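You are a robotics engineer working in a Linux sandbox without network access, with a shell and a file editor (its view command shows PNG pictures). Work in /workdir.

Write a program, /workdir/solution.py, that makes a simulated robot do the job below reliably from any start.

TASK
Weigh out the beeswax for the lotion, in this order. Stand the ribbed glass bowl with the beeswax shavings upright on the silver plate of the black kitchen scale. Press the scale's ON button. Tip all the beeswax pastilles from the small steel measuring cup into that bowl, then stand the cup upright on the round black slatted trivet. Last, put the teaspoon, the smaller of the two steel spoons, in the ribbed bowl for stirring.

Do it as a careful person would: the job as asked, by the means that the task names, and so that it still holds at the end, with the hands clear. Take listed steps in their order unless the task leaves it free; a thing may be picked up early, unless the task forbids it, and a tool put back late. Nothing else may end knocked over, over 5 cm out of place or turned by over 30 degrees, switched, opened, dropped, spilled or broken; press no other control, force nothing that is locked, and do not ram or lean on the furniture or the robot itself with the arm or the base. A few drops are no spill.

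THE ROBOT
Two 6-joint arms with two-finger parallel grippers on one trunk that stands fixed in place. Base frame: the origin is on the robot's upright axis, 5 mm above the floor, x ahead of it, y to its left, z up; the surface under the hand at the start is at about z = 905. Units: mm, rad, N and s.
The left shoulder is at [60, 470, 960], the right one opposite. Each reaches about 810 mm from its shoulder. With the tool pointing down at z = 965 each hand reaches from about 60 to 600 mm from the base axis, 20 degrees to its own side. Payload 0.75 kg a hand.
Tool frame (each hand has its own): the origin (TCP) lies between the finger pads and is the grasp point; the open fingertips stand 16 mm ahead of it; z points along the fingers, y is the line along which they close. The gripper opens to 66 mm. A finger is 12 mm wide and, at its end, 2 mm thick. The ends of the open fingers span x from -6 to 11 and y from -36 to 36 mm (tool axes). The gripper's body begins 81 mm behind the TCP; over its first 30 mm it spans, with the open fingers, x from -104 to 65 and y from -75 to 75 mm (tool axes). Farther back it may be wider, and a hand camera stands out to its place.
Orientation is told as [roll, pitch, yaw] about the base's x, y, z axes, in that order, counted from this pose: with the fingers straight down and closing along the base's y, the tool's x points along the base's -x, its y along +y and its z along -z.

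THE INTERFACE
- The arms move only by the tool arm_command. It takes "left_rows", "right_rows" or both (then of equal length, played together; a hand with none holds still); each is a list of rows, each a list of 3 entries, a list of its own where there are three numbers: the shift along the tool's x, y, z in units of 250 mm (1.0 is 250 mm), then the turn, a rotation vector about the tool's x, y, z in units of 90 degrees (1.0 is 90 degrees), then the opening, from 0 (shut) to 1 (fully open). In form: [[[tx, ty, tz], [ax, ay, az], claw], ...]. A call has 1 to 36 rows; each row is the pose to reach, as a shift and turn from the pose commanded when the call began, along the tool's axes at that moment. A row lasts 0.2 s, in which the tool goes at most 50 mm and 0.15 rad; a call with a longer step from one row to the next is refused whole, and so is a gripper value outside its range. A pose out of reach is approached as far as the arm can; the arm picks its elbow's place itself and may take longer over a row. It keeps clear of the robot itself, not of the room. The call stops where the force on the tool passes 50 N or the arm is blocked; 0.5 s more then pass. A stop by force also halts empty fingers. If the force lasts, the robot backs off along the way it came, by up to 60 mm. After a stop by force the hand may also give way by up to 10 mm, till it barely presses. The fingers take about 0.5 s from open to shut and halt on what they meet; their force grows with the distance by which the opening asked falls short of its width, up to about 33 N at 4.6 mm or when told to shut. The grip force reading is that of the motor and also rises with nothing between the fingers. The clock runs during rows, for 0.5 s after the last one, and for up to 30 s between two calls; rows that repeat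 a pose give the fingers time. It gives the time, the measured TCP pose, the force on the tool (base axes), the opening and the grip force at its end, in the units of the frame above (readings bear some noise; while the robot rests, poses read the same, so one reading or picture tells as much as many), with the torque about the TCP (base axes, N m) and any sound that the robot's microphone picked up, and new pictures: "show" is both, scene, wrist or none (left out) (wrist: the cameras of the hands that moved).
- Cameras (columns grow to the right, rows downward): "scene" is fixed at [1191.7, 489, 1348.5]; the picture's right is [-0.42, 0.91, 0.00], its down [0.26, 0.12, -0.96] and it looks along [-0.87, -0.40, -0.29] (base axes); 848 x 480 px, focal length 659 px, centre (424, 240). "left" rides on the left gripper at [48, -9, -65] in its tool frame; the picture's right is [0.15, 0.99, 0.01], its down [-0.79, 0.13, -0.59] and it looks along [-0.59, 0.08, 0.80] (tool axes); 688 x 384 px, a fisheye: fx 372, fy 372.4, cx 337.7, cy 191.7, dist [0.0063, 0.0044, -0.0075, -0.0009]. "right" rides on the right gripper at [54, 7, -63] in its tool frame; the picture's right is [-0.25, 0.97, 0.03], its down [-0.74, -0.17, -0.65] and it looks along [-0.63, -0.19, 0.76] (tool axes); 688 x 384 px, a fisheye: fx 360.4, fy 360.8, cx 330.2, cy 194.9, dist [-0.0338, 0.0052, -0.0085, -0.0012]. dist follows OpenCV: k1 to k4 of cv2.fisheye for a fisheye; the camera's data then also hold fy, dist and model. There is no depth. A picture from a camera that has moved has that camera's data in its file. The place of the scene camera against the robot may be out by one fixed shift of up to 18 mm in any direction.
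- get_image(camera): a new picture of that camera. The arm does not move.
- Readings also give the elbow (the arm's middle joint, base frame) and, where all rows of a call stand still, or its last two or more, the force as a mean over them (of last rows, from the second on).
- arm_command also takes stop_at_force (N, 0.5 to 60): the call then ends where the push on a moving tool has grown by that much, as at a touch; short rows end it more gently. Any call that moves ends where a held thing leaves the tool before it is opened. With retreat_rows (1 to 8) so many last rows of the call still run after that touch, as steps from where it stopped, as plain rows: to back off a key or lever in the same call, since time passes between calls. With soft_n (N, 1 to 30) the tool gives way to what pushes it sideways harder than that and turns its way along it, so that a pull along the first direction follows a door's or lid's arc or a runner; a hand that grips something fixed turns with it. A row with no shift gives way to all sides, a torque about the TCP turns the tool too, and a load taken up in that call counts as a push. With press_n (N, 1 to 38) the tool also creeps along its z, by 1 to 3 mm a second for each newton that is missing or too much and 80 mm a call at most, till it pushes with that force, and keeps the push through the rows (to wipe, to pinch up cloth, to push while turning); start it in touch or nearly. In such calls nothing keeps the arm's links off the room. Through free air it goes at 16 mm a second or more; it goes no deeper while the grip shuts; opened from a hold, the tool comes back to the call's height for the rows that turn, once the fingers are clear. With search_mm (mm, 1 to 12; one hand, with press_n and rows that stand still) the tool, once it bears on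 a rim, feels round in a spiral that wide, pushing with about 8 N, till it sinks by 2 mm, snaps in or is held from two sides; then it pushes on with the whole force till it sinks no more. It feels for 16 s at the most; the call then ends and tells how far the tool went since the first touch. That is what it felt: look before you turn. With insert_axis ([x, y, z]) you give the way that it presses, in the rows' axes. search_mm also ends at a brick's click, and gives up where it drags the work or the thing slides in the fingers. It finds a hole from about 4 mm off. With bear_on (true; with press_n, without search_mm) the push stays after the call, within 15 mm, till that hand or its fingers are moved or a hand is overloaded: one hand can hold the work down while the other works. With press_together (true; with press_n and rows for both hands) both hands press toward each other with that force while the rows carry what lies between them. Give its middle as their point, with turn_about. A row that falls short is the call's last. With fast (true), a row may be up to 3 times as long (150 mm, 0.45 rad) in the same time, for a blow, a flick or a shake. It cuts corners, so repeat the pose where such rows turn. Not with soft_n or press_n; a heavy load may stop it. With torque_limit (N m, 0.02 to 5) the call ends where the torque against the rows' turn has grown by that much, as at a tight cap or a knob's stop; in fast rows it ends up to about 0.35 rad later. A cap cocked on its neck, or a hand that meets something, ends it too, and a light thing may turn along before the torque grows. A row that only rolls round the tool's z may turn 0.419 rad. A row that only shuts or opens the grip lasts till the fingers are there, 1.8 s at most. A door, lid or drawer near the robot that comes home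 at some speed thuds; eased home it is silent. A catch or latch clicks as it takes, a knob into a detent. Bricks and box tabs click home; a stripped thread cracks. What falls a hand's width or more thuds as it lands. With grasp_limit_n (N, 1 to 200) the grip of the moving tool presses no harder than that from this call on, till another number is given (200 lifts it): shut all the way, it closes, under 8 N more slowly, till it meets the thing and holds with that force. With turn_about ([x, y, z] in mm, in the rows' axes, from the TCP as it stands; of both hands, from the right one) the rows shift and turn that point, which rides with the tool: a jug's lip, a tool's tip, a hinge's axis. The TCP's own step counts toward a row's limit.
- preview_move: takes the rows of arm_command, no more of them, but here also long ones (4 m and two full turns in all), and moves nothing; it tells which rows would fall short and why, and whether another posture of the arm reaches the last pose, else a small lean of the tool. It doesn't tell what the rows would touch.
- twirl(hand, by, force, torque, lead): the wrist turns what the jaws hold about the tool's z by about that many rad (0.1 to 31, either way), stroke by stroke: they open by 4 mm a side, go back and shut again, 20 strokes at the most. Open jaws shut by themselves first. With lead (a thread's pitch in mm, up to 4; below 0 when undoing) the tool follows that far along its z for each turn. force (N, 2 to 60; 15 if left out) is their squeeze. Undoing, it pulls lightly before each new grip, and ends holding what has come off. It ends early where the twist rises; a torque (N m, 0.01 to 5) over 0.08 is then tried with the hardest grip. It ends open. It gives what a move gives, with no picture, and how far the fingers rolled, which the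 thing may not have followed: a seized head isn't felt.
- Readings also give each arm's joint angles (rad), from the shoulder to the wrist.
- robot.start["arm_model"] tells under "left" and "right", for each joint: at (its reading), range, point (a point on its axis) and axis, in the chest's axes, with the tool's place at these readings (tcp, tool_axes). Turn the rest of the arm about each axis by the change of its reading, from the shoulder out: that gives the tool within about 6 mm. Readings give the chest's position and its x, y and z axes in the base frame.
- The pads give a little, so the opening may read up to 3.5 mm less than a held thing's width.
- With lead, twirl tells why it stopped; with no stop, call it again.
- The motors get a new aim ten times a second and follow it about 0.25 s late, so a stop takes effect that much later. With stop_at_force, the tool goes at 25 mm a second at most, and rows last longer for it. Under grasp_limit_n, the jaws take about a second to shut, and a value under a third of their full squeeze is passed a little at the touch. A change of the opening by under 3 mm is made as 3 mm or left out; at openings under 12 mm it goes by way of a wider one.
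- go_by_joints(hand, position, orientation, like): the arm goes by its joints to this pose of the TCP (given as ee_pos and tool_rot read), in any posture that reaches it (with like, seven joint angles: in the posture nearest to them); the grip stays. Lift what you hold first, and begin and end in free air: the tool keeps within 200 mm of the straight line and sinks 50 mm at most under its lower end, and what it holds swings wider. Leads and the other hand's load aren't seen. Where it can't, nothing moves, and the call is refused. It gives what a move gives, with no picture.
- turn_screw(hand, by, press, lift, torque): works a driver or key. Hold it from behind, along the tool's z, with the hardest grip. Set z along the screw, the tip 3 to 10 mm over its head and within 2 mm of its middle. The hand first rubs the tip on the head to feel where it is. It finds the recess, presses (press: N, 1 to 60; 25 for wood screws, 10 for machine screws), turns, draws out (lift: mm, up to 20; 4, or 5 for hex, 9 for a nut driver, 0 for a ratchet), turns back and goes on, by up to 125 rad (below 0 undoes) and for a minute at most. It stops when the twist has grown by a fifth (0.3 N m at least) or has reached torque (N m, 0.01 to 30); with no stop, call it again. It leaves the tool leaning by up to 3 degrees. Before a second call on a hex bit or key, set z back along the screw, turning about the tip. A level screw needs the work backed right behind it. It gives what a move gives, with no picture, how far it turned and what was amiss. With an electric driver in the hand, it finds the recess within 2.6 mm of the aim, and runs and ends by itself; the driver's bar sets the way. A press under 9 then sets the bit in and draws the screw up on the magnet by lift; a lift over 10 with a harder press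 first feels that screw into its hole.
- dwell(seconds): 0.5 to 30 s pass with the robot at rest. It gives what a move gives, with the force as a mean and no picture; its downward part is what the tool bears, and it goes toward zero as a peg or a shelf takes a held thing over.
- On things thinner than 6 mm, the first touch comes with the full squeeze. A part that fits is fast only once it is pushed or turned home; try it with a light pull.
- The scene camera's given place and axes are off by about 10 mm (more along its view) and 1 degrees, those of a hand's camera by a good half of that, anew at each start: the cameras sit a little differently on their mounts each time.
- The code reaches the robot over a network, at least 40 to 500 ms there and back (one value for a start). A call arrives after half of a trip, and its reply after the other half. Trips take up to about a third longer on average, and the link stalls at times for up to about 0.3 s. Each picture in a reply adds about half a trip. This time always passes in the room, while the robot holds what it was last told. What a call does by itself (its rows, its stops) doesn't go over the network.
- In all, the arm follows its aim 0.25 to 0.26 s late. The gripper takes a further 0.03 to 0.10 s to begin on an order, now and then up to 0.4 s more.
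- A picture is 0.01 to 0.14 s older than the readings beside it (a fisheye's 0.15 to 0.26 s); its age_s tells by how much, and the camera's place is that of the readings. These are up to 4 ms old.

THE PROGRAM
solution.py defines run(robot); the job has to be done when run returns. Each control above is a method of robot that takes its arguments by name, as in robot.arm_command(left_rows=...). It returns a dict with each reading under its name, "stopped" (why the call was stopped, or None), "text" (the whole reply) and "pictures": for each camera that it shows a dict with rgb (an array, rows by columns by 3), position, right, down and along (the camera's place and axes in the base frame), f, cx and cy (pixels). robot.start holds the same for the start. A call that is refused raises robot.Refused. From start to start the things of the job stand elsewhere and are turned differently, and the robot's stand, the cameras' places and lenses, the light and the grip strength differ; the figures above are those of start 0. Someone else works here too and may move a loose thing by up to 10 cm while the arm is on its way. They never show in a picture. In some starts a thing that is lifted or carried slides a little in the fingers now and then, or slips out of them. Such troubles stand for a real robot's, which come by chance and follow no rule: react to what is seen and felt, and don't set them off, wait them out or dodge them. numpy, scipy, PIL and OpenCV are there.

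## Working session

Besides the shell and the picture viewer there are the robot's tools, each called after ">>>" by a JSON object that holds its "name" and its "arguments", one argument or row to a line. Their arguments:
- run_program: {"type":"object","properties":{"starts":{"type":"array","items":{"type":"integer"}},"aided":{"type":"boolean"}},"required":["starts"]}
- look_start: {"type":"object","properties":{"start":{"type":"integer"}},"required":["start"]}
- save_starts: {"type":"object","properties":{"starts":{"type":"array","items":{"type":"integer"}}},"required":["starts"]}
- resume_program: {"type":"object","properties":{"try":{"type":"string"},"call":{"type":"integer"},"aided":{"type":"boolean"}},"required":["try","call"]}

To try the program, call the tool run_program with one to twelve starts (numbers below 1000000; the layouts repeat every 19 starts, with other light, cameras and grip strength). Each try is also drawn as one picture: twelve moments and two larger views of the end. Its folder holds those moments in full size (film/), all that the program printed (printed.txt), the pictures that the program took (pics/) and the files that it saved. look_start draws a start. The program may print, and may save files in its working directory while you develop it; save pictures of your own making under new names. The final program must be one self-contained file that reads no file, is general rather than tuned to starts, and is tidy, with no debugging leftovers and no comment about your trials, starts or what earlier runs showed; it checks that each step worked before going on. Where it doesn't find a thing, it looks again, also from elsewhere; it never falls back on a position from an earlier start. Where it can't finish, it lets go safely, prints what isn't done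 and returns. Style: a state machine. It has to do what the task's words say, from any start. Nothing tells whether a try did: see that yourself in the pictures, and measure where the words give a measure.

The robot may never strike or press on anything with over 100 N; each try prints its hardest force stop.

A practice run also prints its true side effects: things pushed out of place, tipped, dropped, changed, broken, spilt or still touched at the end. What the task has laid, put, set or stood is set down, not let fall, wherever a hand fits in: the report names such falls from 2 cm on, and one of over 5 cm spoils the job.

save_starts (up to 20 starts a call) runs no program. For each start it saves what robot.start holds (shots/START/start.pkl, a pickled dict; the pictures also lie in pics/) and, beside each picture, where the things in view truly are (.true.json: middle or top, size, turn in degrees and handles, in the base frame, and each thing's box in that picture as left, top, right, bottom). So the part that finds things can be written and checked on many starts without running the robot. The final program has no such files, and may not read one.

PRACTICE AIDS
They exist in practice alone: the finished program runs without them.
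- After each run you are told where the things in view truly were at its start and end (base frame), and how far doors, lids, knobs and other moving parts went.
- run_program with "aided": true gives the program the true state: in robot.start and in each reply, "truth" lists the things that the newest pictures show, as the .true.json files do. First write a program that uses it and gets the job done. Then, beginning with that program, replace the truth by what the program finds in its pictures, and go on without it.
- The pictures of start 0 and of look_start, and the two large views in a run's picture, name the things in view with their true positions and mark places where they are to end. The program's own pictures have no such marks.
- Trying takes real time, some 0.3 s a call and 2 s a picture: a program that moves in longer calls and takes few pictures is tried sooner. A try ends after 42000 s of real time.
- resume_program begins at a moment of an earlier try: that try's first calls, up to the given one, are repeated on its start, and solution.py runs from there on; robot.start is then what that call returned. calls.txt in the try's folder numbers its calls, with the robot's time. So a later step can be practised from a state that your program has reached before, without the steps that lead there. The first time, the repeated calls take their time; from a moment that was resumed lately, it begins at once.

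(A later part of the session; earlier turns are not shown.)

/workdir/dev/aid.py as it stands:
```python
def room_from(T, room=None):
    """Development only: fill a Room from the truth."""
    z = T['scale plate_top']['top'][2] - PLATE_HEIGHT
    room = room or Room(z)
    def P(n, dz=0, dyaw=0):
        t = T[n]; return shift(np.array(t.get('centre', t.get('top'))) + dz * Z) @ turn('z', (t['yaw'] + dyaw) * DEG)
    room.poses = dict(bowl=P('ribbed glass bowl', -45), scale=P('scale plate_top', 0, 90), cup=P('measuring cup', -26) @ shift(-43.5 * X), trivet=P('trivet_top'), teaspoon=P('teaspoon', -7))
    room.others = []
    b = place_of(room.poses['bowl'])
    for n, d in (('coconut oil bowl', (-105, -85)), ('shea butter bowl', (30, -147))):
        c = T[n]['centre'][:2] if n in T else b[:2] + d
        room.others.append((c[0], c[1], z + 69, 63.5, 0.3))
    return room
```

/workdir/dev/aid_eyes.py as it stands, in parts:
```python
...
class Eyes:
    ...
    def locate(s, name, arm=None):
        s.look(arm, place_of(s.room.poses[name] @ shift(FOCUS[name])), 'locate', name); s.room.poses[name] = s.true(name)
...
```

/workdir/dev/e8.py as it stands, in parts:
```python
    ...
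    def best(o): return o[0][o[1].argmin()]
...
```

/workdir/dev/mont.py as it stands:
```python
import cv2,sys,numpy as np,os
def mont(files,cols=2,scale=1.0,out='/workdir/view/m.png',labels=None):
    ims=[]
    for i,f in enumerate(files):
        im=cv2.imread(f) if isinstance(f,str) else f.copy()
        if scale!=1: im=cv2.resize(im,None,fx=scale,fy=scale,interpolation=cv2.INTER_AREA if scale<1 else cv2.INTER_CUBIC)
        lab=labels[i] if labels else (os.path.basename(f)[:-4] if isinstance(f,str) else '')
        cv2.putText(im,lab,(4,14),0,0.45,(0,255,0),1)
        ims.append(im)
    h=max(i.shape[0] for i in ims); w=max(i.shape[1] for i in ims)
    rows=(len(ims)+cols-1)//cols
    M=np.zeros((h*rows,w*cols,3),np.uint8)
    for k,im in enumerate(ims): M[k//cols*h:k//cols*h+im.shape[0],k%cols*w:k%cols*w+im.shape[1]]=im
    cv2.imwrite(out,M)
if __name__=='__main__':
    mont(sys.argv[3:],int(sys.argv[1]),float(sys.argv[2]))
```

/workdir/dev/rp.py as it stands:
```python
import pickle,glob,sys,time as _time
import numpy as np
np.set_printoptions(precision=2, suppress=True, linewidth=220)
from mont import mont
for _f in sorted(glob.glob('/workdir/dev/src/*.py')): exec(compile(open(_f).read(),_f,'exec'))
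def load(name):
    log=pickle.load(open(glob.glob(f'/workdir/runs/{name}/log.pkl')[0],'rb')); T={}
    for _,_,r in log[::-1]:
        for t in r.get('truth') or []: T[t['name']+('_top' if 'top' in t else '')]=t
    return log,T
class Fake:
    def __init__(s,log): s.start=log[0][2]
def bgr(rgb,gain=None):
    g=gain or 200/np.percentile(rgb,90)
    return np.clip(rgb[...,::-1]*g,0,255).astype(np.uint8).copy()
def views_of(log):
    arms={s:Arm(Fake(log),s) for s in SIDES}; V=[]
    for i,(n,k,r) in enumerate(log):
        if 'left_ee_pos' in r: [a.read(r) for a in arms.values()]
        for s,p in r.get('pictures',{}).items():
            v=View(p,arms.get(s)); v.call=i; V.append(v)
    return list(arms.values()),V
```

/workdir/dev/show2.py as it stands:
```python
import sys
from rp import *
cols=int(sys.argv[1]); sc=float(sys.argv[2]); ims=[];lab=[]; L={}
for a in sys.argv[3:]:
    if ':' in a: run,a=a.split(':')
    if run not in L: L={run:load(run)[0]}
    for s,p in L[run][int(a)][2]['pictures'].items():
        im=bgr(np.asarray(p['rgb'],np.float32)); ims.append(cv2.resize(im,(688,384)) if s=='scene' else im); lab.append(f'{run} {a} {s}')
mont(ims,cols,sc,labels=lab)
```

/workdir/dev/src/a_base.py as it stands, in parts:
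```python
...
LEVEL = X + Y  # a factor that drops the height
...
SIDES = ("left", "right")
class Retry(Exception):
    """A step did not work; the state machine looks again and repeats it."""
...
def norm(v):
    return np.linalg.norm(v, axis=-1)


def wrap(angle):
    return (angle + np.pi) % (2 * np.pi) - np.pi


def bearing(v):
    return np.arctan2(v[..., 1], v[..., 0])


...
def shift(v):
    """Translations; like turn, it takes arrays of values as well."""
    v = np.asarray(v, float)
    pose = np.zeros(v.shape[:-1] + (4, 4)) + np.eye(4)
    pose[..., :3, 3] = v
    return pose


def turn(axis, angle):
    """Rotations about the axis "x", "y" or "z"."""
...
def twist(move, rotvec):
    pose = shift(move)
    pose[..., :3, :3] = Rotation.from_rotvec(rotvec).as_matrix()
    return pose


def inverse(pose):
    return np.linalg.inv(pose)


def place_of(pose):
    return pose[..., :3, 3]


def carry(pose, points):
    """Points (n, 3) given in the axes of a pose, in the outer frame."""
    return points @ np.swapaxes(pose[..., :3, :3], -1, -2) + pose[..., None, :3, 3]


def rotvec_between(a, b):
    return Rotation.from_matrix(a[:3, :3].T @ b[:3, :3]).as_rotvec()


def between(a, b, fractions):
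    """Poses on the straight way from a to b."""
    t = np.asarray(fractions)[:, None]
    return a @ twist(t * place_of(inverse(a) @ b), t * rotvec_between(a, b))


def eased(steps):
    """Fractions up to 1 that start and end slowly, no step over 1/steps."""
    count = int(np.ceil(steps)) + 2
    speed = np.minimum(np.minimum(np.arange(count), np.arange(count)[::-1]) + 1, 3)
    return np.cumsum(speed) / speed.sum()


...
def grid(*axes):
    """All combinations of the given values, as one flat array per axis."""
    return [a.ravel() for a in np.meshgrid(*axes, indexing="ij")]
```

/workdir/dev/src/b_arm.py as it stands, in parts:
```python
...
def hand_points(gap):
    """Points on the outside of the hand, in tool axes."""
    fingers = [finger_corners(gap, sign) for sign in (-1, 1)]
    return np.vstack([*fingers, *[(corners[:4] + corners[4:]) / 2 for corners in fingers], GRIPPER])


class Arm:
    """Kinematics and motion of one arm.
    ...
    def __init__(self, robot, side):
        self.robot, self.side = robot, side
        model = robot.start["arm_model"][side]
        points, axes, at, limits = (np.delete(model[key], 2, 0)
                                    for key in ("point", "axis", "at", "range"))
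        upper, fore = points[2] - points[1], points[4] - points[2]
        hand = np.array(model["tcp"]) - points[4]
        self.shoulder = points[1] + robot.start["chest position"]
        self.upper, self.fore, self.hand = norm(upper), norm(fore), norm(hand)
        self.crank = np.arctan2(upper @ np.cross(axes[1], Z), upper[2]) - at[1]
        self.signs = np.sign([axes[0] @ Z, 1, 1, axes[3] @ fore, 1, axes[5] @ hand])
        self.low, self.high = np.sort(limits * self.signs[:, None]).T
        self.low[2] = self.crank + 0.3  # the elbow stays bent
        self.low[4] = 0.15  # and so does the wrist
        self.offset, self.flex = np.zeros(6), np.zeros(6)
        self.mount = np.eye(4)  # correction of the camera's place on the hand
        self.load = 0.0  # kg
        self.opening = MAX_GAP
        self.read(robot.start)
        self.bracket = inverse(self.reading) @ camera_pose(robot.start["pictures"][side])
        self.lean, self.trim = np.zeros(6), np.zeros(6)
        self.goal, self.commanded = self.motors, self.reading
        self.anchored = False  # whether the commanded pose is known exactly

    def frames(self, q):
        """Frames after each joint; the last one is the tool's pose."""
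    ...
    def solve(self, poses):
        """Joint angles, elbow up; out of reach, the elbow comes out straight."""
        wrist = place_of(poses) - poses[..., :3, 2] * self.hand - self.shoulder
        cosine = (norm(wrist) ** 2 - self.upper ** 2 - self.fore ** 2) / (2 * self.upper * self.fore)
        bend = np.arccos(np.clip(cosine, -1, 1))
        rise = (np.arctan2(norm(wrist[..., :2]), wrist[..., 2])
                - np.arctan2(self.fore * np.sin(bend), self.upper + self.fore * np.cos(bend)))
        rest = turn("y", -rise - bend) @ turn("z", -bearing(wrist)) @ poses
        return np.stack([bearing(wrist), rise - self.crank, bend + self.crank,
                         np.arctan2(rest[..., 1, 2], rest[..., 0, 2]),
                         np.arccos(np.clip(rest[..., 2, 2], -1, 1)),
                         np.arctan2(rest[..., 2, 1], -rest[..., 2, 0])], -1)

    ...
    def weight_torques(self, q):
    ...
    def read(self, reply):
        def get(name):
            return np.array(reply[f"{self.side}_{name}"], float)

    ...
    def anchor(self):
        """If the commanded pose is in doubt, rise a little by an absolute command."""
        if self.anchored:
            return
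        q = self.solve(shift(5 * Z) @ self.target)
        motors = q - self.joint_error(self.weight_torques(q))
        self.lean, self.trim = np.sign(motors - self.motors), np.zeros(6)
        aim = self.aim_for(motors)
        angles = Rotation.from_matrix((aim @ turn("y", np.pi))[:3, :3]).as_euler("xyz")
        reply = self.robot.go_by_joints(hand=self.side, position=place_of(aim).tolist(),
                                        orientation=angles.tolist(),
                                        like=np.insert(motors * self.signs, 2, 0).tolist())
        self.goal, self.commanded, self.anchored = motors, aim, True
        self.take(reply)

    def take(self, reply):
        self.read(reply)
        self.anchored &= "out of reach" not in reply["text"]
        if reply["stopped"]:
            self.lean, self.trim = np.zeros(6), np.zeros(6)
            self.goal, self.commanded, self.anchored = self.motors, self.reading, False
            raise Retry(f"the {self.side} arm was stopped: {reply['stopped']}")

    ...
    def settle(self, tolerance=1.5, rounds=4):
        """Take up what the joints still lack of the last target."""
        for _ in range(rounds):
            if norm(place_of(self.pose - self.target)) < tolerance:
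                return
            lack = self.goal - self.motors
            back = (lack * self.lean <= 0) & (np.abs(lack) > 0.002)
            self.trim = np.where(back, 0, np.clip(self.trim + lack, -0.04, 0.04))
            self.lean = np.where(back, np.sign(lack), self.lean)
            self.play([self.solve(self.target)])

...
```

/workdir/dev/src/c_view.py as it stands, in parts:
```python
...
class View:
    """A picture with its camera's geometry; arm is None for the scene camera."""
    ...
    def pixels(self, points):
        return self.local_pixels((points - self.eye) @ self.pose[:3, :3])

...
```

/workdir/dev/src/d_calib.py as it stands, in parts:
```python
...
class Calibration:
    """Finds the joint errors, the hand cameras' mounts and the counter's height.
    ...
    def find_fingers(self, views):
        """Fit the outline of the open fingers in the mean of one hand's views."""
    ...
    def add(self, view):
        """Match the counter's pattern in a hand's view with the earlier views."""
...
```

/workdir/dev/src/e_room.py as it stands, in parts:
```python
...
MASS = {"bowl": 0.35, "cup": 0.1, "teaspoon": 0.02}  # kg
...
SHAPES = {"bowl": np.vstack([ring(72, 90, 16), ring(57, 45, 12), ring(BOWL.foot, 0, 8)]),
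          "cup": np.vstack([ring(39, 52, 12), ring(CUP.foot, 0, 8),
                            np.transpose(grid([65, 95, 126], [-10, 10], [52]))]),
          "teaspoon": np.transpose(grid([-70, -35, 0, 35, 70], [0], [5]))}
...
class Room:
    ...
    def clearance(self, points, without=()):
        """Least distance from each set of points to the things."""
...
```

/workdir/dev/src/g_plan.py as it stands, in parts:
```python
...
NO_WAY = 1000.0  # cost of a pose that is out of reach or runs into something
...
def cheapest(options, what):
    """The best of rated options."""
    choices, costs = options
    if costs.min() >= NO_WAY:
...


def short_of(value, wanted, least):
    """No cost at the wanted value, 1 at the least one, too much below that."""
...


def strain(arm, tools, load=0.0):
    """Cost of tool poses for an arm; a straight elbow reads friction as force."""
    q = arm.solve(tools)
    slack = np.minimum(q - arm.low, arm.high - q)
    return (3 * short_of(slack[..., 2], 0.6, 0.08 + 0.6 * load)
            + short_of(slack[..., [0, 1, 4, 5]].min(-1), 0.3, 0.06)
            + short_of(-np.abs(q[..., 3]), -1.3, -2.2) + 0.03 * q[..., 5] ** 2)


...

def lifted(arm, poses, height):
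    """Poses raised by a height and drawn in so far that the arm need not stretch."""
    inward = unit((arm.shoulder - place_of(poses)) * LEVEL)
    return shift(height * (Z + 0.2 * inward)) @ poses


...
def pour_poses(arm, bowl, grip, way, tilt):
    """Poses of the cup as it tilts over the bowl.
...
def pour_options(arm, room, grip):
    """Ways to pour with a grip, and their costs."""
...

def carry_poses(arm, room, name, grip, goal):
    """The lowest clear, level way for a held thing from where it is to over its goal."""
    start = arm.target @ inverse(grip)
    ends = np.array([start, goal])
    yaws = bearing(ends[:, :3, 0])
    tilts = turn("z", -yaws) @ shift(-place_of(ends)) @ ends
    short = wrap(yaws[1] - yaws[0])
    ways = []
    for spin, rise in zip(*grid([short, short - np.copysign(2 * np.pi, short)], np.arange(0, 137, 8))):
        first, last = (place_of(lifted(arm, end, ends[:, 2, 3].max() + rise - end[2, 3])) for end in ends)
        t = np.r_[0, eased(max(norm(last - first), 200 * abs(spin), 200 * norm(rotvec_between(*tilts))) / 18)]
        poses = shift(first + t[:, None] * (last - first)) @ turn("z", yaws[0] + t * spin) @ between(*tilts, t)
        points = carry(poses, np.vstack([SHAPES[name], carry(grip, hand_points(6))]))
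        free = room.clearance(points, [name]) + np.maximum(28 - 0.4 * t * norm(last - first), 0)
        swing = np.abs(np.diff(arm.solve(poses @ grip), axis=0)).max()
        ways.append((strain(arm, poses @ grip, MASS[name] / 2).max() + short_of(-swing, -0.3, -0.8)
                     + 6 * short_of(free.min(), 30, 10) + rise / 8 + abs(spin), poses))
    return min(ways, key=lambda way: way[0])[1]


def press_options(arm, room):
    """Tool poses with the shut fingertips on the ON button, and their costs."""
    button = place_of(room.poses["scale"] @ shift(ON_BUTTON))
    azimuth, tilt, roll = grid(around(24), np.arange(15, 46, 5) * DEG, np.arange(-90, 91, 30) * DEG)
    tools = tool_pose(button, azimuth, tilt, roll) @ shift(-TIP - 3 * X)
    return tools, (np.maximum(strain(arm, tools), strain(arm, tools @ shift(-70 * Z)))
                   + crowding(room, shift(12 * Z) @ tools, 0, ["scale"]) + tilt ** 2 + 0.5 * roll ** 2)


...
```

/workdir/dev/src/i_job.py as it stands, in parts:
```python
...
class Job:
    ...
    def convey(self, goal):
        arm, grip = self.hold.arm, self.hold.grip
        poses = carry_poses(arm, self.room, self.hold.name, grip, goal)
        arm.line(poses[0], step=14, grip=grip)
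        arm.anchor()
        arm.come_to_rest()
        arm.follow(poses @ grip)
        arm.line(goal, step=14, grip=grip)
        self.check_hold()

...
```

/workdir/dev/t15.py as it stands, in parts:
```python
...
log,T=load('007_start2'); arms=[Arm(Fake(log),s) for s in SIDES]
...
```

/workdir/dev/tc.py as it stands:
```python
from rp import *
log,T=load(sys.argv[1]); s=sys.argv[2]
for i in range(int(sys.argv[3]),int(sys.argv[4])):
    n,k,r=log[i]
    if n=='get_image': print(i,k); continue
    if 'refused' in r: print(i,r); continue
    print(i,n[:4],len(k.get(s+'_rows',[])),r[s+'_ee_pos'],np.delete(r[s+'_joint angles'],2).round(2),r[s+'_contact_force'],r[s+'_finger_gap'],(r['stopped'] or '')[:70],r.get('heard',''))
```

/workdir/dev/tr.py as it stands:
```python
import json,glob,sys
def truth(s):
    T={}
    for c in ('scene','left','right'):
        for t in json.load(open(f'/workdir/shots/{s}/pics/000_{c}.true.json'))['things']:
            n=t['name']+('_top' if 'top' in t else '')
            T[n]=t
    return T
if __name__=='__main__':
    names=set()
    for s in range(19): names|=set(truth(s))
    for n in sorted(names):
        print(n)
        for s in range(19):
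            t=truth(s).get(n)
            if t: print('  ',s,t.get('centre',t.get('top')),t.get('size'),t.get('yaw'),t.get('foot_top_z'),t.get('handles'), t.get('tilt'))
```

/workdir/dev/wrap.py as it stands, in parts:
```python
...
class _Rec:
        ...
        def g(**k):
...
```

```bash
cd /workdir/dev; python tc.py 015_start28 left 140 146 | grep -v "^ "| cut -c1-150; python tc.py 015_start28 right 142 144 | cut -c1-150; cat > t20.py <<'E'
from rp import *
import matplotlib; matplotlib.use('Agg'); import matplotlib.pyplot as plt
fs=sorted(glob.glob('/workdir/runs/01[45]*/log.pkl')); fig,ax=plt.subplots(4,6,figsize=(15,9),sharex='row',sharey='row')
for m,f in enumerate(fs):
    log=pickle.load(open(f,'rb'))
    for s,col in zip(SIDES,'br'):
        a=Arm(Fake(log),s); C=None; D=[]
        for i in range(1,len(log)):
            n,k,r=log[i]
            if 'left_ee_pos' not in r: continue
            prev=a.motors; a.read(r)
            if r['stopped'] or 'out of reach' in r['text']: C=None; continue
            if n=='go_by_joints' and k['hand']==s:
                ro,p,y=k['orientation']; C=shift(k['position'])@turn('z',y)@turn('y',p)@turn('x',ro)@turn('y',np.pi)
            rows=k.get(s+'_rows')
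            if not rows or C is None: continue
            C=C@twist(np.array(rows[-1][0])*250,np.array(rows[-1][1])*np.pi/2)
            a.load=.35*(1<a.gap<14 and i<100)
            D.append(np.r_[a.weight_torques(a.motors)[1:3],(a.solve(C)-a.motors)[1:3]*1e3,(a.motors-prev)[1:3],a.load])
            if '21' in f and s=='left' and 53<i<66: print(i,D[-1])
        D=np.array(D)
        for j in (0,1):
            A=ax[2*j+m//6,m%6]; mv=np.abs(D[:,4+j])>.003
            A.plot(D[mv,j],D[mv,2+j],col+'.',ms=4); A.plot(D[~mv,j],D[~mv,2+j],col+'+',ms=3,alpha=.4); A.grid(True); A.set_title(f.split('/')[3]+' j%d'%(j+2),fontsize=8)
plt.tight_layout(); plt.savefig('/workdir/view/m.png',dpi=85)
E
python t20.py
```

```text
140 {'camera': 'scene'}
141 arm_ 2 [694.1, 103.7, 987.9] [ 0.54  0.82  0.89 -0.18  0.37  0.26] [10.7, -8.8, -5.4] 3.3  
142 arm_ 1 [693.7, 103.5, 995.8] [ 0.54  0.81  0.88 -0.19  0.38  0.26] [4.3, -0.7, -7.8] 3.3  
143 arm_ 13 [653.9, 190.8, 996.0] [ 0.21  0.76  0.98  1.11  1.   -1.43] [-25.1, 1.9, -1.2] 3.7  
144 arm_ 4 [656.7, 189.4, 985.8] [ 0.21  0.78  0.98  1.13  0.99 -1.47] [-2.2, -0.8, 6.6] 3.3  
145 arm_ 1 [656.7, 189.4, 985.8] [ 0.21  0.78  0.98  1.13  0.99 -1.47] [-2.8, -1.8, 7.3] 3.3  
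142 arm_ 0 [304.6, -467.5, 1187.8] [-0.01 -0.3   1.45  0.03  1.98  0.02] [10.8, 0.5, 8.9] 66.0  
143 arm_ 0 [304.6, -467.5, 1187.8] [-0.01 -0.3   1.45  0.03  1.98  0.02] [9.9, 1.4, 9.0] 66.0  Traceback (most recent call last):
  File "/workdir/dev/t20.py", line 2, in <module>
    import matplotlib; matplotlib.use('Agg'); import matplotlib.pyplot as plt
    ^^^^^^^^^^^^^^^^^
ModuleNotFoundError: No module named 'matplotlib'
```

View /workdir/view/m.png

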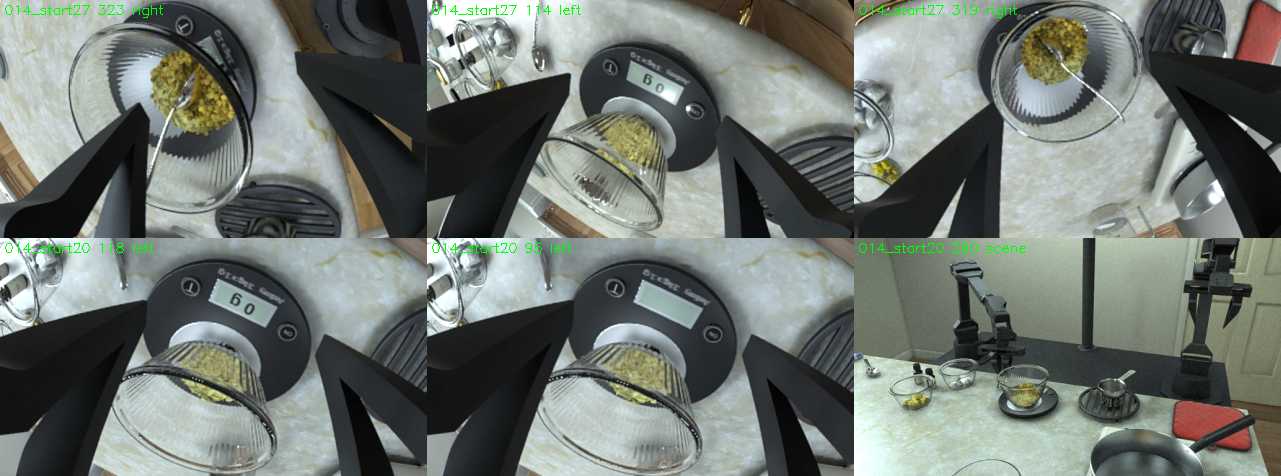

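```bash
cd /workdir/dev; cat > t20.py <<'E'
from rp import *
fs=sorted(glob.glob('/workdir/runs/01[45]*/log.pkl'))
for m,f in enumerate(fs):
    log=pickle.load(open(f,'rb'))
    for s in SIDES:
        a=Arm(Fake(log),s); C=None; D=[]
        for i in range(1,len(log)):
            n,k,r=log[i]
            if 'left_ee_pos' not in r: continue
            prev=a.motors; a.read(r)
            if r['stopped'] or 'out of reach' in r['text']: C=None; continue
            if n=='go_by_joints' and k['hand']==s:
                ro,p,y=k['orientation']; C=shift(k['position'])@turn('z',y)@turn('y',p)@turn('x',ro)@turn('y',np.pi)
            rows=k.get(s+'_rows')
            if not rows or C is None: continue
            Cs=[C]+[C@twist(np.array(w[0])*250,np.array(w[1])*np.pi/2) for w in rows]; C=Cs[-1]
            last=a.solve(C)-a.solve(Cs[max(-4,-len(Cs))]); d=a.motors-prev
            a.load=.35*(1<a.gap<14 and i<100)
            D.append(np.r_[a.weight_torques(a.motors)[1:3],(a.solve(C)-a.motors)[1:3]*1e3,np.where(last*d>0,d,0)[1:3],a.load])
            if '21' in f and s=='left' and 53<i<66: print('      ',i,D[-1])
        D=np.array(D); out=[]
        for j,(lo,hi) in enumerate(((4,10),(3,5))):
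            for sg in (1,-1):
                k=D[:,4+j]*sg>.008
                if k.sum()<3: out.append('   -   '); continue
                p=np.polyfit(D[k,j],D[k,2+j],1); out.append('%s sd%.0f'%(np.polyval(p,[lo,hi]).round(),np.std(np.polyval(p,D[k,j])-D[k,2+j])))
        print(f.split('/')[3],s[0],*out)
E
python t20.py
```

```text
014_start20 l [-3. -5.] sd3 [-34. -67.] sd3 [  2. -28.] sd6 [-13. -30.] sd5
014_start20 r [ 1. -9.] sd4 [-34. -72.] sd4 [-1. -4.] sd3 [-17. -19.] sd4
014_start27 l [  0. -13.] sd1 [-35. -68.] sd0 [ 1. -9.] sd5 [-15. -11.] sd2
014_start27 r [-2. -9.] sd4 [-32. -71.] sd4 [2. 3.] sd3 [-10. -16.] sd6
014_start31 l [ -1. -11.] sd3 [-34. -68.] sd4 [ 1. -2.] sd4 [-12. -17.] sd5
014_start31 r [ -3. -11.] sd2    -       -    [-7. 18.] sd6
015_start19 l [ -3. -13.] sd3 [-34. -70.] sd3 [ 3. -3.] sd4 [-11.  -1.] sd8
015_start19 r [ -1. -16.] sd4 [-31. -65.] sd3 [ 4. -1.] sd6 [-10. -17.] sd5
       54 [ 7.89  3.54 -6.9   4.13  0.05  0.03  0.  ]
       55 [10.25  5.08 -6.9   4.13  0.    0.    0.35]
       56 [10.25  5.08 -6.9   4.13  0.    0.    0.35]
       57 [ 10.2    5.07 -72.86 -14.39  -0.01  -0.02   0.35]
       58 [ 10.2    5.07 -72.86 -14.39   0.     0.     0.35]
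       61 [ 10.2    5.07 -72.86 -14.39   0.     0.     0.35]
       64 [  10.18    5.06 -103.31   -7.12   -0.     -0.05    0.35]
       65 [  10.19    5.07 -143.3     0.7     0.     -0.01    0.35]
015_start21 l [-1. -9.] sd3 [-35. -70.] sd3 [ 5. -1.] sd5 [-13. -13.] sd7
015_start21 r [ 0. -0.] sd2    -       -    [-16. -68.] sd3
015_start22 l [ -2. -11.] sd3 [-32. -69.] sd7 [ 3. -2.] sd5 [-10. -16.] sd5
015_start22 r [ -1. -26.] sd2    -       -    [  0. 101.] sd2
015_start23 l [ -0. -12.] sd3 [-32. -66.] sd3 [ 1. -3.] sd3 [-11. -19.] sd6
015_start23 r [ -3. -16.] sd1    -       -    [-11.   2.] sd2
015_start24 l [ -5. -18.] sd5 [-20. -11.] sd1 [ 0. 19.] sd1 [-5. 25.] sd8
015_start24 r [ -0. -16.] sd3 [-32. -70.] sd4 [-2.  0.] sd5 [-12. -11.] sd7
015_start25 l [-1. -8.] sd2 [-30. -68.] sd6 [ 0. -3.] sd3 [-14. -13.] sd4
015_start25 r [ 0. -1.] sd1    -       -    [-15. -47.] sd1
015_start26 l [ -3. -10.] sd4 [-31. -65.] sd5 [  2. -13.] sd8 [-10.   6.] sd5
015_start26 r [ -2. -13.] sd4 [-37. -67.] sd3 [6. 1.] sd4 [ -9. -19.] sd5
015_start28 l [-2. -9.] sd4 [-31. -60.] sd6 [  2. -15.] sd3 [-13. -10.] sd5
015_start28 r [ -1. -12.] sd3 [-31. -67.] sd2 [-2.  3.] sd5 [-13. -22.] sd4
```

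```bash
cd /workdir/dev; cat > t21.py <<'E'
from rp import *
def tau(a,r):
    F=np.array(r[a.side+'_contact_force']);M=np.array(r[a.side+'_torque']); fr=a.frames(a.motors); p=place_of(fr[-1])
    return np.array([f[:3,c]@(M+np.cross((p-place_of(f))/1e3,F)) for f,c in zip(fr,(2,1,1,2,1,2))])
for f in sorted(glob.glob('/workdir/runs/01[45]*/log.pkl')):
    log=pickle.load(open(f,'rb')); arms=[Arm(Fake(log),s) for s in SIDES]; best=[]
    for i,(n,k,r) in enumerate(log):
        if 'left_ee_pos' not in r: continue
        for a in arms:
            a.read(r); t=tau(a,r); g=a.weight_torques(a.motors)
            best.append((round(g[1]-t[1],1),i,a.side,round(g[1],1),round(a.motors[2],2),norm(np.array(r[a.side+'_contact_force'])).round()))
            if '21' in f and a.side=='left' and 56<i<90: print('    ',i,t.round(1),g[1].round(1),a.motors[1:3])
    print(f.split('/')[3],[tuple(map(str,b)) for b in sorted(best)[-2:]], max(b[-1] for b in best))
E
python t21.py
```

```text
014_start20 [('14.1', '84', 'right', '6.7', '1.22', '22.0'), ('14.1', '113', 'left', '5.8', '1.66', '17.0')] 31.0
014_start27 [('18.0', '237', 'right', '7.8', '1.05', '16.0'), ('20.7', '238', 'right', '7.9', '1.05', '20.0')] 36.0
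014_start31 [('11.9', '218', 'left', '6.1', '1.36', '15.0'), ('13.6', '219', 'left', '6.1', '1.36', '20.0')] 30.0
015_start19 [('12.9', '83', 'right', '7.0', '1.16', '17.0'), ('13.6', '228', 'right', '6.9', '1.22', '20.0')] 33.0
     57 [ 0.2  9.5  6.3 -0.5  1.7  0.3] 7.9 [0.7  0.97]
     58 [ 0.7  8.5  5.7 -0.4  1.6  0.2] 7.9 [0.7  0.97]
     61 [ 0.6  8.6  5.7 -0.4  1.6  0.2] 7.9 [0.7  0.97]
     64 [-1.1 11.9  5.  -0.7 -0.4  0.2] 7.9 [0.69 0.92]
     65 [-3.1 14.7  2.8 -0.8 -3.1  0.3] 7.9 [0.69 0.92]
     66 [ 0.3  2.2  2.9 -0.   1.5  0.2] 7.9 [0.69 0.91]
     67 [0.6 1.2 2.4 0.1 1.4 0.2] 7.9 [0.69 0.91]
     70 [-1.8 12.3  3.8 -0.7 -1.6  0.2] 7.8 [0.69 0.89]
     71 [-0.2  9.   3.5 -0.3 -0.5  0.2] 7.9 [0.69 0.87]
     72 [-1.2 13.1  3.8 -0.8 -2.   0.1] 7.8 [0.69 0.86]
     73 [-3.8 11.9  0.8 -0.8 -4.1  0.3] 7.9 [0.69 0.85]
     74 [ 1.1  4.   5.8 -0.3  3.6  0.1] 7.9 [0.69 0.86]
     75 [ 1.9  5.2  8.  -0.3  5.1  0.1] 7.9 [0.69 0.86]
     78 [-0.5 11.8  4.7 -0.6 -0.7  0.2] 7.8 [0.69 0.84]
     79 [-1.3  8.4  4.7 -0.7  0.7  0.2] 7.8 [0.69 0.83]
     80 [-0.6  9.5  5.8 -0.6  1.3  0.2] 7.8 [0.69 0.79]
     81 [ 2.   4.8  8.4 -0.4  5.4  0.1] 7.7 [0.66 0.95]
     82 [ 2.4  5.7  9.5 -0.5  6.   0.1] 7.7 [0.66 0.94]
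     85 [ 0.3  9.5  6.  -0.5  1.5  0.2] 7.6 [0.63 0.85]
     86 [-2.4  0.8 -5.3  0.1 -5.4  0.1] 7.6 [0.63 0.86]
     87 [-1.   9.7  6.  -0.7  1.4  0.2] 7.6 [0.63 0.86]
     88 [-0.8  8.   5.1 -0.5  1.5  0.2] 7.5 [0.62 0.85]
     89 [ 0.5  2.4 -2.6 -0.1 -2.1  0.3] 2.9 [-0.27  2.18]
015_start21 [('12.8', '250', 'left', '7.9', '0.78', '18.0'), ('13.7', '153', 'left', '8.2', '0.93', '13.0')] 44.0
015_start22 [('13.9', '225', 'left', '7.5', '1.02', '14.0'), ('15.9', '227', 'left', '7.4', '1.03', '21.0')] 28.0
015_start23 [('12.0', '155', 'left', '6.9', '1.41', '10.0'), ('12.9', '156', 'left', '6.9', '1.41', '11.0')] 30.0
015_start24 [('14.6', '211', 'right', '7.5', '1.03', '16.0'), ('15.1', '109', 'right', '6.7', '1.3', '22.0')] 34.0
015_start25 [('14.0', '201', 'left', '6.9', '1.14', '24.0'), ('15.2', '222', 'left', '7.5', '0.97', '19.0')] 30.0
015_start26 [('14.1', '157', 'left', '7.8', '0.95', '19.0'), ('15.4', '159', 'left', '7.8', '0.96', '21.0')] 31.0
015_start28 [('13.2', '151', 'left', '7.9', '1.0', '17.0'), ('13.3', '111', 'left', '6.5', '1.44', '16.0')] 28.0
```

```bash
cd /workdir/dev; sed -i "s/round(g\[1\]-t\[1\],1)/round(g[1]+t[1],1)/; /'21' in f/d" t21.py; python t21.py; python show2.py 2 0.9 015_start21:69 68; grep -a -E "^(59|62|68|76|83|9[0-9]) " ../runs/015_start21/log.txt
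```

```text
014_start20 [('15.0', '146', 'left', '8.1', '0.88', '11.0'), ('15.1', '142', 'left', '8.1', '0.88', '11.0')] 31.0
014_start27 [('13.8', '141', 'right', '8.2', '0.73', '9.0'), ('14.3', '138', 'right', '8.2', '0.73', '10.0')] 36.0
014_start31 [('15.2', '68', 'left', '7.1', '1.1', '13.0'), ('15.6', '62', 'left', '7.2', '1.13', '14.0')] 30.0
015_start19 [('14.5', '78', 'right', '7.0', '1.11', '13.0'), ('14.6', '136', 'left', '8.1', '0.93', '10.0')] 33.0
015_start21 [('20.9', '72', 'left', '7.8', '0.86', '32.0'), ('22.5', '65', 'left', '7.9', '0.92', '43.0')] 44.0
015_start22 [('15.3', '67', 'left', '7.2', '1.1', '14.0'), ('15.4', '61', 'left', '7.2', '1.13', '14.0')] 28.0
015_start23 [('15.1', '61', 'left', '7.3', '1.03', '13.0'), ('15.2', '67', 'left', '7.2', '0.99', '13.0')] 30.0
015_start24 [('14.8', '143', 'right', '8.1', '0.8', '10.0'), ('15.1', '140', 'right', '8.3', '0.84', '11.0')] 34.0
015_start25 [('15.7', '63', 'left', '7.4', '1.08', '13.0'), ('15.8', '60', 'left', '7.4', '1.08', '14.0')] 30.0
015_start26 [('14.4', '62', 'right', '6.9', '1.2', '14.0'), ('15.3', '76', 'right', '7.1', '1.13', '14.0')] 31.0
015_start28 [('13.1', '137', 'left', '8.3', '0.89', '12.0'), ('14.1', '142', 'left', '8.3', '0.88', '9.0')] 28.0
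59 left held bowl gap 5.6 slant 55.0 [[489.0, -100.0, 969.0], 3, -95.0]
62 left held bowl gap 5.6 slant 55.0 [[489.0, -100.0, 969.0], 3, -95.0]
68 left held bowl gap 5.6 slant 53.0 [[483.0, -99.0, 982.0], 3, -95.0]
76 left held bowl gap 5.6 slant 51.0 [[480.0, -94.0, 991.0], 5, -96.0]
83 left held bowl gap 5.5 slant 49.0 [[477.0, -78.0, 974.0], 8, -96.0]
92 left held bowl gap 5.5 slant 56.0 [[429.0, 314.0, 999.0], 4, -93.0]
```

View /workdir/view/m.png

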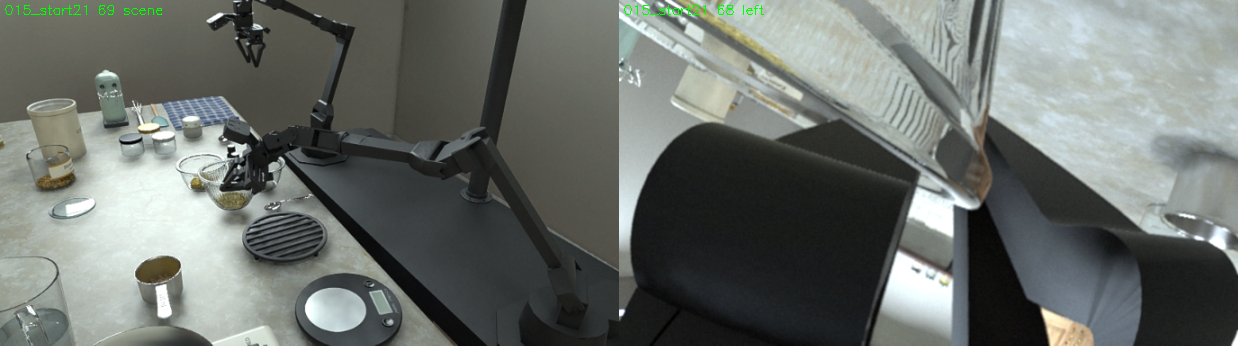

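```bash
cd /workdir/dev; cat > ed.py <<'E'
def sub(f,a,b):
    f='/workdir/dev/'+f; s=open(f).read(); assert s.count(a)==1,(f,a,s.count(a)); open(f,'w').write(s.replace(a,b))
def cut(f,a,z,b):
    f='/workdir/dev/'+f; s=open(f).read(); assert s.count(a)==1,(f,a,s.count(a)); i=s.index(a); j=s.index(z,i+1) if z else len(s); open(f,'w').write(s[:i]+b+s[j:])
E
python - <<'E'
from ed import *
sub('src/b_arm.py','''        if reply["stopped"]:
            self.lean, self.trim = np.zeros(6), np.zeros(6)
            self.goal, self.commanded, self.anchored = self.motors, self.reading, False
''','''        if reply["stopped"]:
            self.start_afresh()
''')
sub('src/b_arm.py','''        self.lean, self.trim = np.zeros(6), np.zeros(6)
        self.goal, self.commanded = self.motors, self.reading
        self.anchored = False  # whether the commanded pose is known exactly
''','''        self.start_afresh()

    def start_afresh(self):
        """Take the pose as read for the commanded one."""
        self.lean, self.trim = np.zeros(6), np.zeros(6)
        self.goal, self.commanded = self.motors, self.reading
        self.anchored = False  # whether the commanded pose is known exactly
''')
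sub('src/b_arm.py','''            self.anchored = False
            raise Retry(f"the {self.side} hand has not''','''            self.goal, self.anchored = self.motors, False
            raise Retry(f"the {self.side} hand has not''')
sub('src/b_arm.py','(np.abs(lack) > 0.002)','(np.abs(lack) > tolerance / 750)')
sub('src/b_arm.py','-0.04, 0.04))','-0.03, 0.03))')
sub('src/g_plan.py','''    """Cost of tool poses for an arm; a straight elbow reads friction as force."""
    q = arm.solve(tools)
    slack = np.minimum(q - arm.low, arm.high - q)
    return (3 * short_of(slack[..., 2], 0.6, 0.08 + 0.6 * load)
''','''    """Cost of tool poses for an arm: for a straight elbow, a load far out and joints near their limits."""
    q = arm.solve(tools)
    slack = np.minimum(q - arm.low, arm.high - q)
    moment = load * norm((place_of(tools) - arm.shoulder) * LEVEL)  # kg mm
    return (3 * short_of(slack[..., 2], 0.6, 0.08 + 0.6 * load) + 12 * short_of(-moment, -222, -252)
''')
sub('src/g_plan.py','''def lifted(arm, poses, height):''','''def lifted(arm, poses, height, draw=0.2):''')
sub('src/g_plan.py','(Z + 0.2 * inward)','(Z + draw * inward)')
cut('src/g_plan.py','def carry_poses','def press_options','''def carry_options(arm, room, name, grip, goal):
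    """Level ways for a held thing from over its place to over its goal, and their costs."""
    ends = np.array([arm.target @ inverse(grip), goal])
    yaws, heights = bearing(ends[:, :3, 0]), ends[:, 2, 3]
    tilts = turn("z", -yaws) @ shift(-place_of(ends)) @ ends
    short = wrap(yaws[1] - yaws[0])
    shape = np.vstack([SHAPES[name], carry(grip, hand_points(6))])
    ways, costs = [], []
    for spin, rise, draw in zip(*grid([short, short - np.copysign(2 * np.pi, short)],
                                      np.arange(0, 141, 10), [0.2, 0.5, 1.0])):
        first = place_of(lifted(arm, ends[0], heights.max() + rise - heights[0], draw))
        last = place_of(lifted(arm, ends[1], heights.max() + rise - heights[1]))
        t = np.r_[0, eased(max(norm(last - first), 200 * abs(spin), 200 * norm(rotvec_between(*tilts))) / 18)]
        ways.append(shift(first + t[:, None] * (last - first)) @ turn("z", yaws[0] + t * spin) @ between(*tilts, t))
        poses = np.vstack([between(ends[0], ways[-1][0], [0.25, 0.5, 0.75]), ways[-1]])
        swing = np.abs(np.diff(arm.solve(poses @ grip), axis=0)).max()
        costs.append(strain(arm, poses @ grip, MASS[name] / 2).max() + short_of(-swing, -0.3, -0.8)
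                     + rise / 8 + abs(spin) + draw)
        if costs[-1] < NO_WAY:
            leaving = np.maximum(28 - 0.4 * norm(place_of(poses - ends[0]) * LEVEL), 0)
            costs[-1] += 6 * short_of((room.clearance(carry(poses, shape), [name]) + leaving).min(), 30, 10)
    return ways, np.array(costs)


''')
sub('src/i_job.py','poses = carry_poses(arm, self.room, self.hold.name, grip, goal)','poses = cheapest(carry_options(arm, self.room, self.hold.name, grip, goal), f"to carry the {self.hold.name}")')
E
cat t15.py; cat > t22.py <<'E'
from rp import *
exec(open('aid.py').read())
log,_=load('015_start26'); T={}
for n,k,r in log[:144]:
    for t in r.get('truth') or []: T[t['name']+('_top' if 'top' in t else '')]=t
room=room_from(T); a=Arm(Fake(log),'left'); a.read(log[142][2]); a.start_afresh()
print(a.motors, a.low, a.high)
grip=inverse(room.poses['cup'])@a.pose
way=cheapest(pour_options(a,room,grip),''); goal=pour_poses(a,room.poses['bowl'],grip,way,np.zeros(()))
t0=_time.time(); w,c=carry_options(a,room,'cup',grip,goal); print(_time.time()-t0,c.reshape(2,-1,3)[0].round(1).T); print(a.solve(w[0]@grip)[[0,-1]])
E
python t22.py
```

```text
from rp import *
import time
from tr import truth
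exec(open('aid.py').read())
log,T=load('007_start2'); arms=[Arm(Fake(log),s) for s in SIDES]
def info(arm,room,name,g):
    t=room.poses[name]@g
    return '%s %s sl %2.0f b %.2f'%(name[:4],arm.side[0],np.arccos(-t[2,2])/DEG,arm.solve(t)[2]-arm.crank)
for s in map(int,sys.argv[1:]):
    room=room_from(truth(s)); out=[]; t0=time.time()
    for name,tg in (('bowl','scale'),('cup','bowl'),('teaspoon','bowl')):
        for k in range(3):
            arm,g,c=choose_grip(arms,room,name,tg)
            if c<6 or k==2: break
            m,h,spot,c2=choose_relay(arms,room,name,tg)
            if c2+1.5>c: break
            out.append('RELAY(%.0f) '%c+info(m,room,name,h)+' %s'%place_of(spot-room.poses[name])[:2].round()); room.poses[name]=spot
        if arm is None: out.append(name+' NONE'); continue
        if name!='bowl': out.append(info(arm,room,name,g)+' c %.1f'%c)
        if name=='bowl': room.poses['bowl']=room.poses['scale']
        if name=='cup':
            o,c=pour_options(arm,room,g); out.append('pour %4.0f %d'%(wrap(o[c.argmin()][0]-bearing(place_of(g)))/DEG,o[c.argmin()][2]))
            p,c=stand_options(arm,room,'cup','trivet',g); room.poses['cup']=p[c.argmin()]
    print('%2d'%s,' | '.join(out),'%.0fs'%(time.time()-t0))
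[-0.6   0.8   0.73  0.44  1.16 -0.96] [-3.05 -1.82  0.5  -3.05  0.15 -3.05] [3.05 1.22 3.11 3.05 2.2  3.05]Traceback (most recent call last):
  File "/workdir/dev/t22.py", line 10, in <module>
    t0=_time.time(); w,c=carry_options(a,room,'cup',grip,goal); print(_time.time()-t0,c.reshape(2,-1,3)[0].round(1).T); print(a.solve(w[0]@grip)[[0,-1]])
       ^^^^^
NameError: name '_time' is not defined
```

```bash
cd /workdir/dev; head -3 rp.py; sed -i 's/^exec(open(.aid.py.).read())/import time as _time\n&/' t22.py; python t22.py; sed -i "s/if name!='bowl': out.append/out.append/" t15.py; (python t15.py 0 1 2 3 4 5 6 7 8 9 > /tmp/a.txt &  python t15.py 10 11 12 13 14 15 16 17 18 > /tmp/b.txt; wait); cat /tmp/a.txt /tmp/b.txt
```

```text
import pickle,glob,sys,time as _time
import numpy as np
np.set_printoptions(precision=2, suppress=True, linewidth=220)
[-0.6   0.8   0.73  0.44  1.16 -0.96] [-3.05 -1.82  0.5  -3.05  0.15 -3.05] [3.05 1.22 3.11 3.05 2.2  3.05]
0.05160927772521973 [[3010.7 3011.9 3013.2 3014.4 3015.7 3016.9 3018.2 3019.4 3020.7 3021.9 3023.2 3024.5 3025.7 3027.1 3028.5]
 [   3.1    3.3    4.6    6.     7.4    8.8   10.3   11.8   13.4 3015.2 3017.  3019.2 3021.7 3026.3 3028.5]
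 [   2.8    2.9    4.1    5.3    6.5    7.8    9.    10.2   11.5   12.8   14.3   15.8   17.6   19.5   21.8]]
[[-0.61  0.87  0.2   0.4   1.59 -0.77]
 [-1.17  0.24  1.29  0.61  1.64 -1.72]]
 0 bowl r sl 33 b 1.35 c 0.8 | RELAY(1000) cup l sl 55 b 0.74 [-57.  57.] | cup l sl 35 b 0.90 c 3.2 | pour  140 13 | teas r sl 11 b 1.01 c 3.6 4s
 1 bowl r sl 28 b 1.44 c 0.3 | RELAY(1000) cup l sl 50 b 0.71 [-57.  57.] | cup l sl 35 b 0.97 c 3.7 | pour -160 26 | teas r sl 10 b 1.50 c 1.2 4s
 2 RELAY(7) bowl r sl 28 b 1.26 [14. 53.] | bowl l sl 47 b 0.83 c 2.2 | RELAY(1000) cup l sl 55 b 0.73 [-69.  40.] | cup l sl 35 b 0.90 c 1.6 | pour  100 13 | teas l sl 22 b 0.58 c 4.7 5s
 3 bowl l sl 37 b 0.95 c 0.7 | RELAY(1000) cup l sl 50 b 0.76 [-69.  40.] | cup l sl 30 b 0.92 c 1.5 | pour -100 13 | teas l sl  5 b 0.78 c 1.2 9s
 4 bowl l sl 37 b 0.87 c 1.1 | RELAY(6) cup l sl 50 b 0.82 [-48.  27.] | cup l sl 35 b 0.89 c 1.6 | pour -100 13 | teas l sl  5 b 0.78 c 1.3 4s
 5 bowl r sl 15 b 1.46 c 0.0 | RELAY(1000) cup r sl 50 b 0.68 [-69. -40.] | cup r sl 35 b 0.85 c 2.7 | pour  -80 13 | teas r sl  5 b 1.72 c 1.4 3s
 6 bowl l sl 42 b 0.91 c 1.2 | RELAY(1000) cup l sl 60 b 0.50 [-78.  78.] | cup l sl 35 b 0.89 c 1.6 | pour  100 13 | teas l sl 11 b 0.77 c 1.4 7s
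 7 bowl r sl 37 b 1.20 c 1.3 | cup l sl 35 b 0.66 c 4.5 | pour  140 13 | teas l sl 14 b 0.56 c 4.6 0s
 8 bowl r sl 17 b 1.35 c 0.1 | RELAY(8) cup r sl 35 b 0.58 [-39. -39.] | cup r sl 35 b 0.90 c 5.4 | pour  140 13 | teas r sl  0 b 1.64 c 1.4 7s
 9 bowl r sl 24 b 1.38 c 0.3 | RELAY(1000) cup l sl 60 b 0.68 [-78.  78.] | cup l sl 35 b 0.94 c 4.8 | pour -160 26 | teas r sl 10 b 1.19 c 1.4 6s
10 bowl l sl 20 b 0.96 c 0.1 | cup l sl 30 b 0.95 c 1.4 | pour -100 13 | teas l sl  0 b 1.62 c 0.2 1s
11 bowl l sl 37 b 0.86 c 1.1 | cup l sl 30 b 0.87 c 1.9 | pour   80 13 | teas l sl 14 b 0.83 c 3.8 0s
12 bowl l sl 37 b 0.95 c 0.7 | cup l sl 35 b 0.78 c 2.1 | pour  -80 13 | teas l sl 11 b 0.88 c 0.8 0s
13 bowl l sl 42 b 0.88 c 1.3 | cup l sl 20 b 1.06 c 2.2 | pour  100 13 | teas l sl  5 b 0.65 c 2.0 1s
14 bowl r sl 37 b 1.30 c 1.0 | RELAY(1000) cup l sl 60 b 0.64 [-78.  78.] | cup l sl 35 b 0.95 c 3.6 | pour -160 26 | teas r sl 11 b 1.02 c 3.3 4s
15 bowl r sl 28 b 1.51 c 0.5 | cup r sl 35 b 0.63 c 5.3 | pour -160 26 | teas r sl 10 b 1.56 c 1.5 0s
16 bowl r sl 14 b 1.02 c 0.0 | cup r sl 35 b 0.68 c 3.7 | pour  140 13 | teas r sl  0 b 2.05 c 0.7 0s
17 bowl r sl 14 b 1.59 c 0.0 | cup r sl 20 b 1.24 c 1.9 | pour -120 13 | teas r sl 10 b 2.14 c 0.4 1s
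18 bowl r sl 24 b 1.31 c 0.3 | RELAY(9) cup l sl 50 b 0.78 [-77.  21.] | cup l sl 35 b 0.96 c 4.0 | pour  160 26 | teas r sl 11 b 1.65 c 3.8 5s
```

```bash
cd /workdir/dev; mkdir -p cache; cat > mkcache.py <<'E'
from rp import *
import os
for name in sys.argv[1:]:
    log,T0=load(name); T=dict(T0)
    arms={s:Arm(Fake(log),s) for s in SIDES}; cal=Calibration(list(arms.values()))
    sv={s:[View(log[0][2]['pictures'][s],arms[s])] for s in SIDES}; done=False; out=[]
    for s in SIDES: sv[s][0].meta=(0,log[0][2]['pictures'][s])
    def rec(v,i,p,tag,k={}):
        out.append(dict(call=i,tag=tag,pic={a:b for a,b in p.items()},pose=v.pose,tool=getattr(v,'tool',None),gap=getattr(v,'gap',None),side=v.arm.side if v.arm else None,clear=v.clear>0,counter=cal.counter,T=dict(T),grip=k.get('grip')))
    for i,(n,k,r) in enumerate(log):
        if 'left_ee_pos' in r: [a.read(r) for a in arms.values()]
        for t in r.get('truth') or []: T[t['name']+('_top' if 'top' in t else '')]=t
        if i==0 or k.get('camera')=='scene': rec(View(r['pictures']['scene']),i,r['pictures']['scene'],('scene',None))
        if 'tag' not in k: continue
        s=k['camera']; a=arms[s]; p=r['pictures'][s]
        if k['tag'][0]=='survey': sv[s].append(View(p,a)); sv[s][-1].meta=(i,p); continue
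        if not done:
            for x in SIDES: cal.find_fingers(sv[x])
            for x in SIDES: [cal.add(v) for v in sv[x]]
            cal.solve((30,8,2,1)); done=True
            for x in SIDES:
                for v in sv[x]: v.locate(); rec(v,*v.meta,('survey',None))
        a.load=MASS[k['tag'][1]] if k['tag'][0]=='held' else 0
        v=View(p,a)
        if k['tag'][0] not in('held','confirm'): cal.add(v); cal.solve(); v.locate()
        rec(v,i,p,k['tag'],k)
    pickle.dump(out,open(f'cache/{name}.pkl','wb')); print(name,len(out))
E
cat > ca.py <<'E'
from rp import *
import time, rp
exec(open('/workdir/dev/aid.py').read())
RUNS=sorted(f.split('/')[-1][:-4] for f in glob.glob('/workdir/dev/cache/*.pkl'))
def cached(name,kinds=None,names=None):
    name=[r for r in RUNS if r==name or r.endswith('start'+str(name))][-1]; V=[]
    for d in pickle.load(open(f'/workdir/dev/cache/{name}.pkl','rb')):
        if kinds and d['tag'][0] not in kinds or names and d['tag'][1] not in names: continue
        v=View(d['pic']); v.__dict__.update({k:d[k] for k in('call','tag','pose','tool','gap','side','counter','T','grip')}); v.clear=d['clear'].astype(np.float32); v.run=name
        v.true=room_from(v.T); V.append(v)
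    return V
def draw(im,v,pts,col=(0,255,0)):
    for p in v.pixels(pts.reshape(-1,3)):
        if np.abs(p).max()<5000: cv2.circle(im,tuple(int(x) for x in (p*4).round()),4,col,-1,cv2.LINE_AA,2)
E
(python mkcache.py 014_start{20,27,31} 015_start{19,21} & python mkcache.py 015_start{22,23,24,25,26,28}; wait); cat mont.py; python - <<'E'
from ca import *
V=cached(28,['survey'])
mont([bgr(v.rgb) for v in V if v.call],4,.47,labels=[f'{v.call} {v.side}' for v in V if v.call])
E
```

```text
014_start20 71
014_start27 91
014_start31 67
015_start19 75
015_start21 81
015_start22 75
015_start23 75
015_start24 75
015_start25 75
015_start26 47
015_start28 75
import cv2,sys,numpy as np,os
def mont(files,cols=2,scale=1.0,out='/workdir/view/m.png',labels=None):
    ims=[]
    for i,f in enumerate(files):
        im=cv2.imread(f) if isinstance(f,str) else f.copy()
        if scale!=1: im=cv2.resize(im,None,fx=scale,fy=scale,interpolation=cv2.INTER_AREA if scale<1 else cv2.INTER_CUBIC)
        lab=labels[i] if labels else (os.path.basename(f)[:-4] if isinstance(f,str) else '')
        cv2.putText(im,lab,(4,14),0,0.45,(0,255,0),1)
        ims.append(im)
    h=max(i.shape[0] for i in ims); w=max(i.shape[1] for i in ims)
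    rows=(len(ims)+cols-1)//cols
    M=np.zeros((h*rows,w*cols,3),np.uint8)
    for k,im in enumerate(ims): M[k//cols*h:k//cols*h+im.shape[0],k%cols*w:k%cols*w+im.shape[1]]=im
    cv2.imwrite(out,M)
if __name__=='__main__':
    mont(sys.argv[3:],int(sys.argv[1]),float(sys.argv[2]))
```

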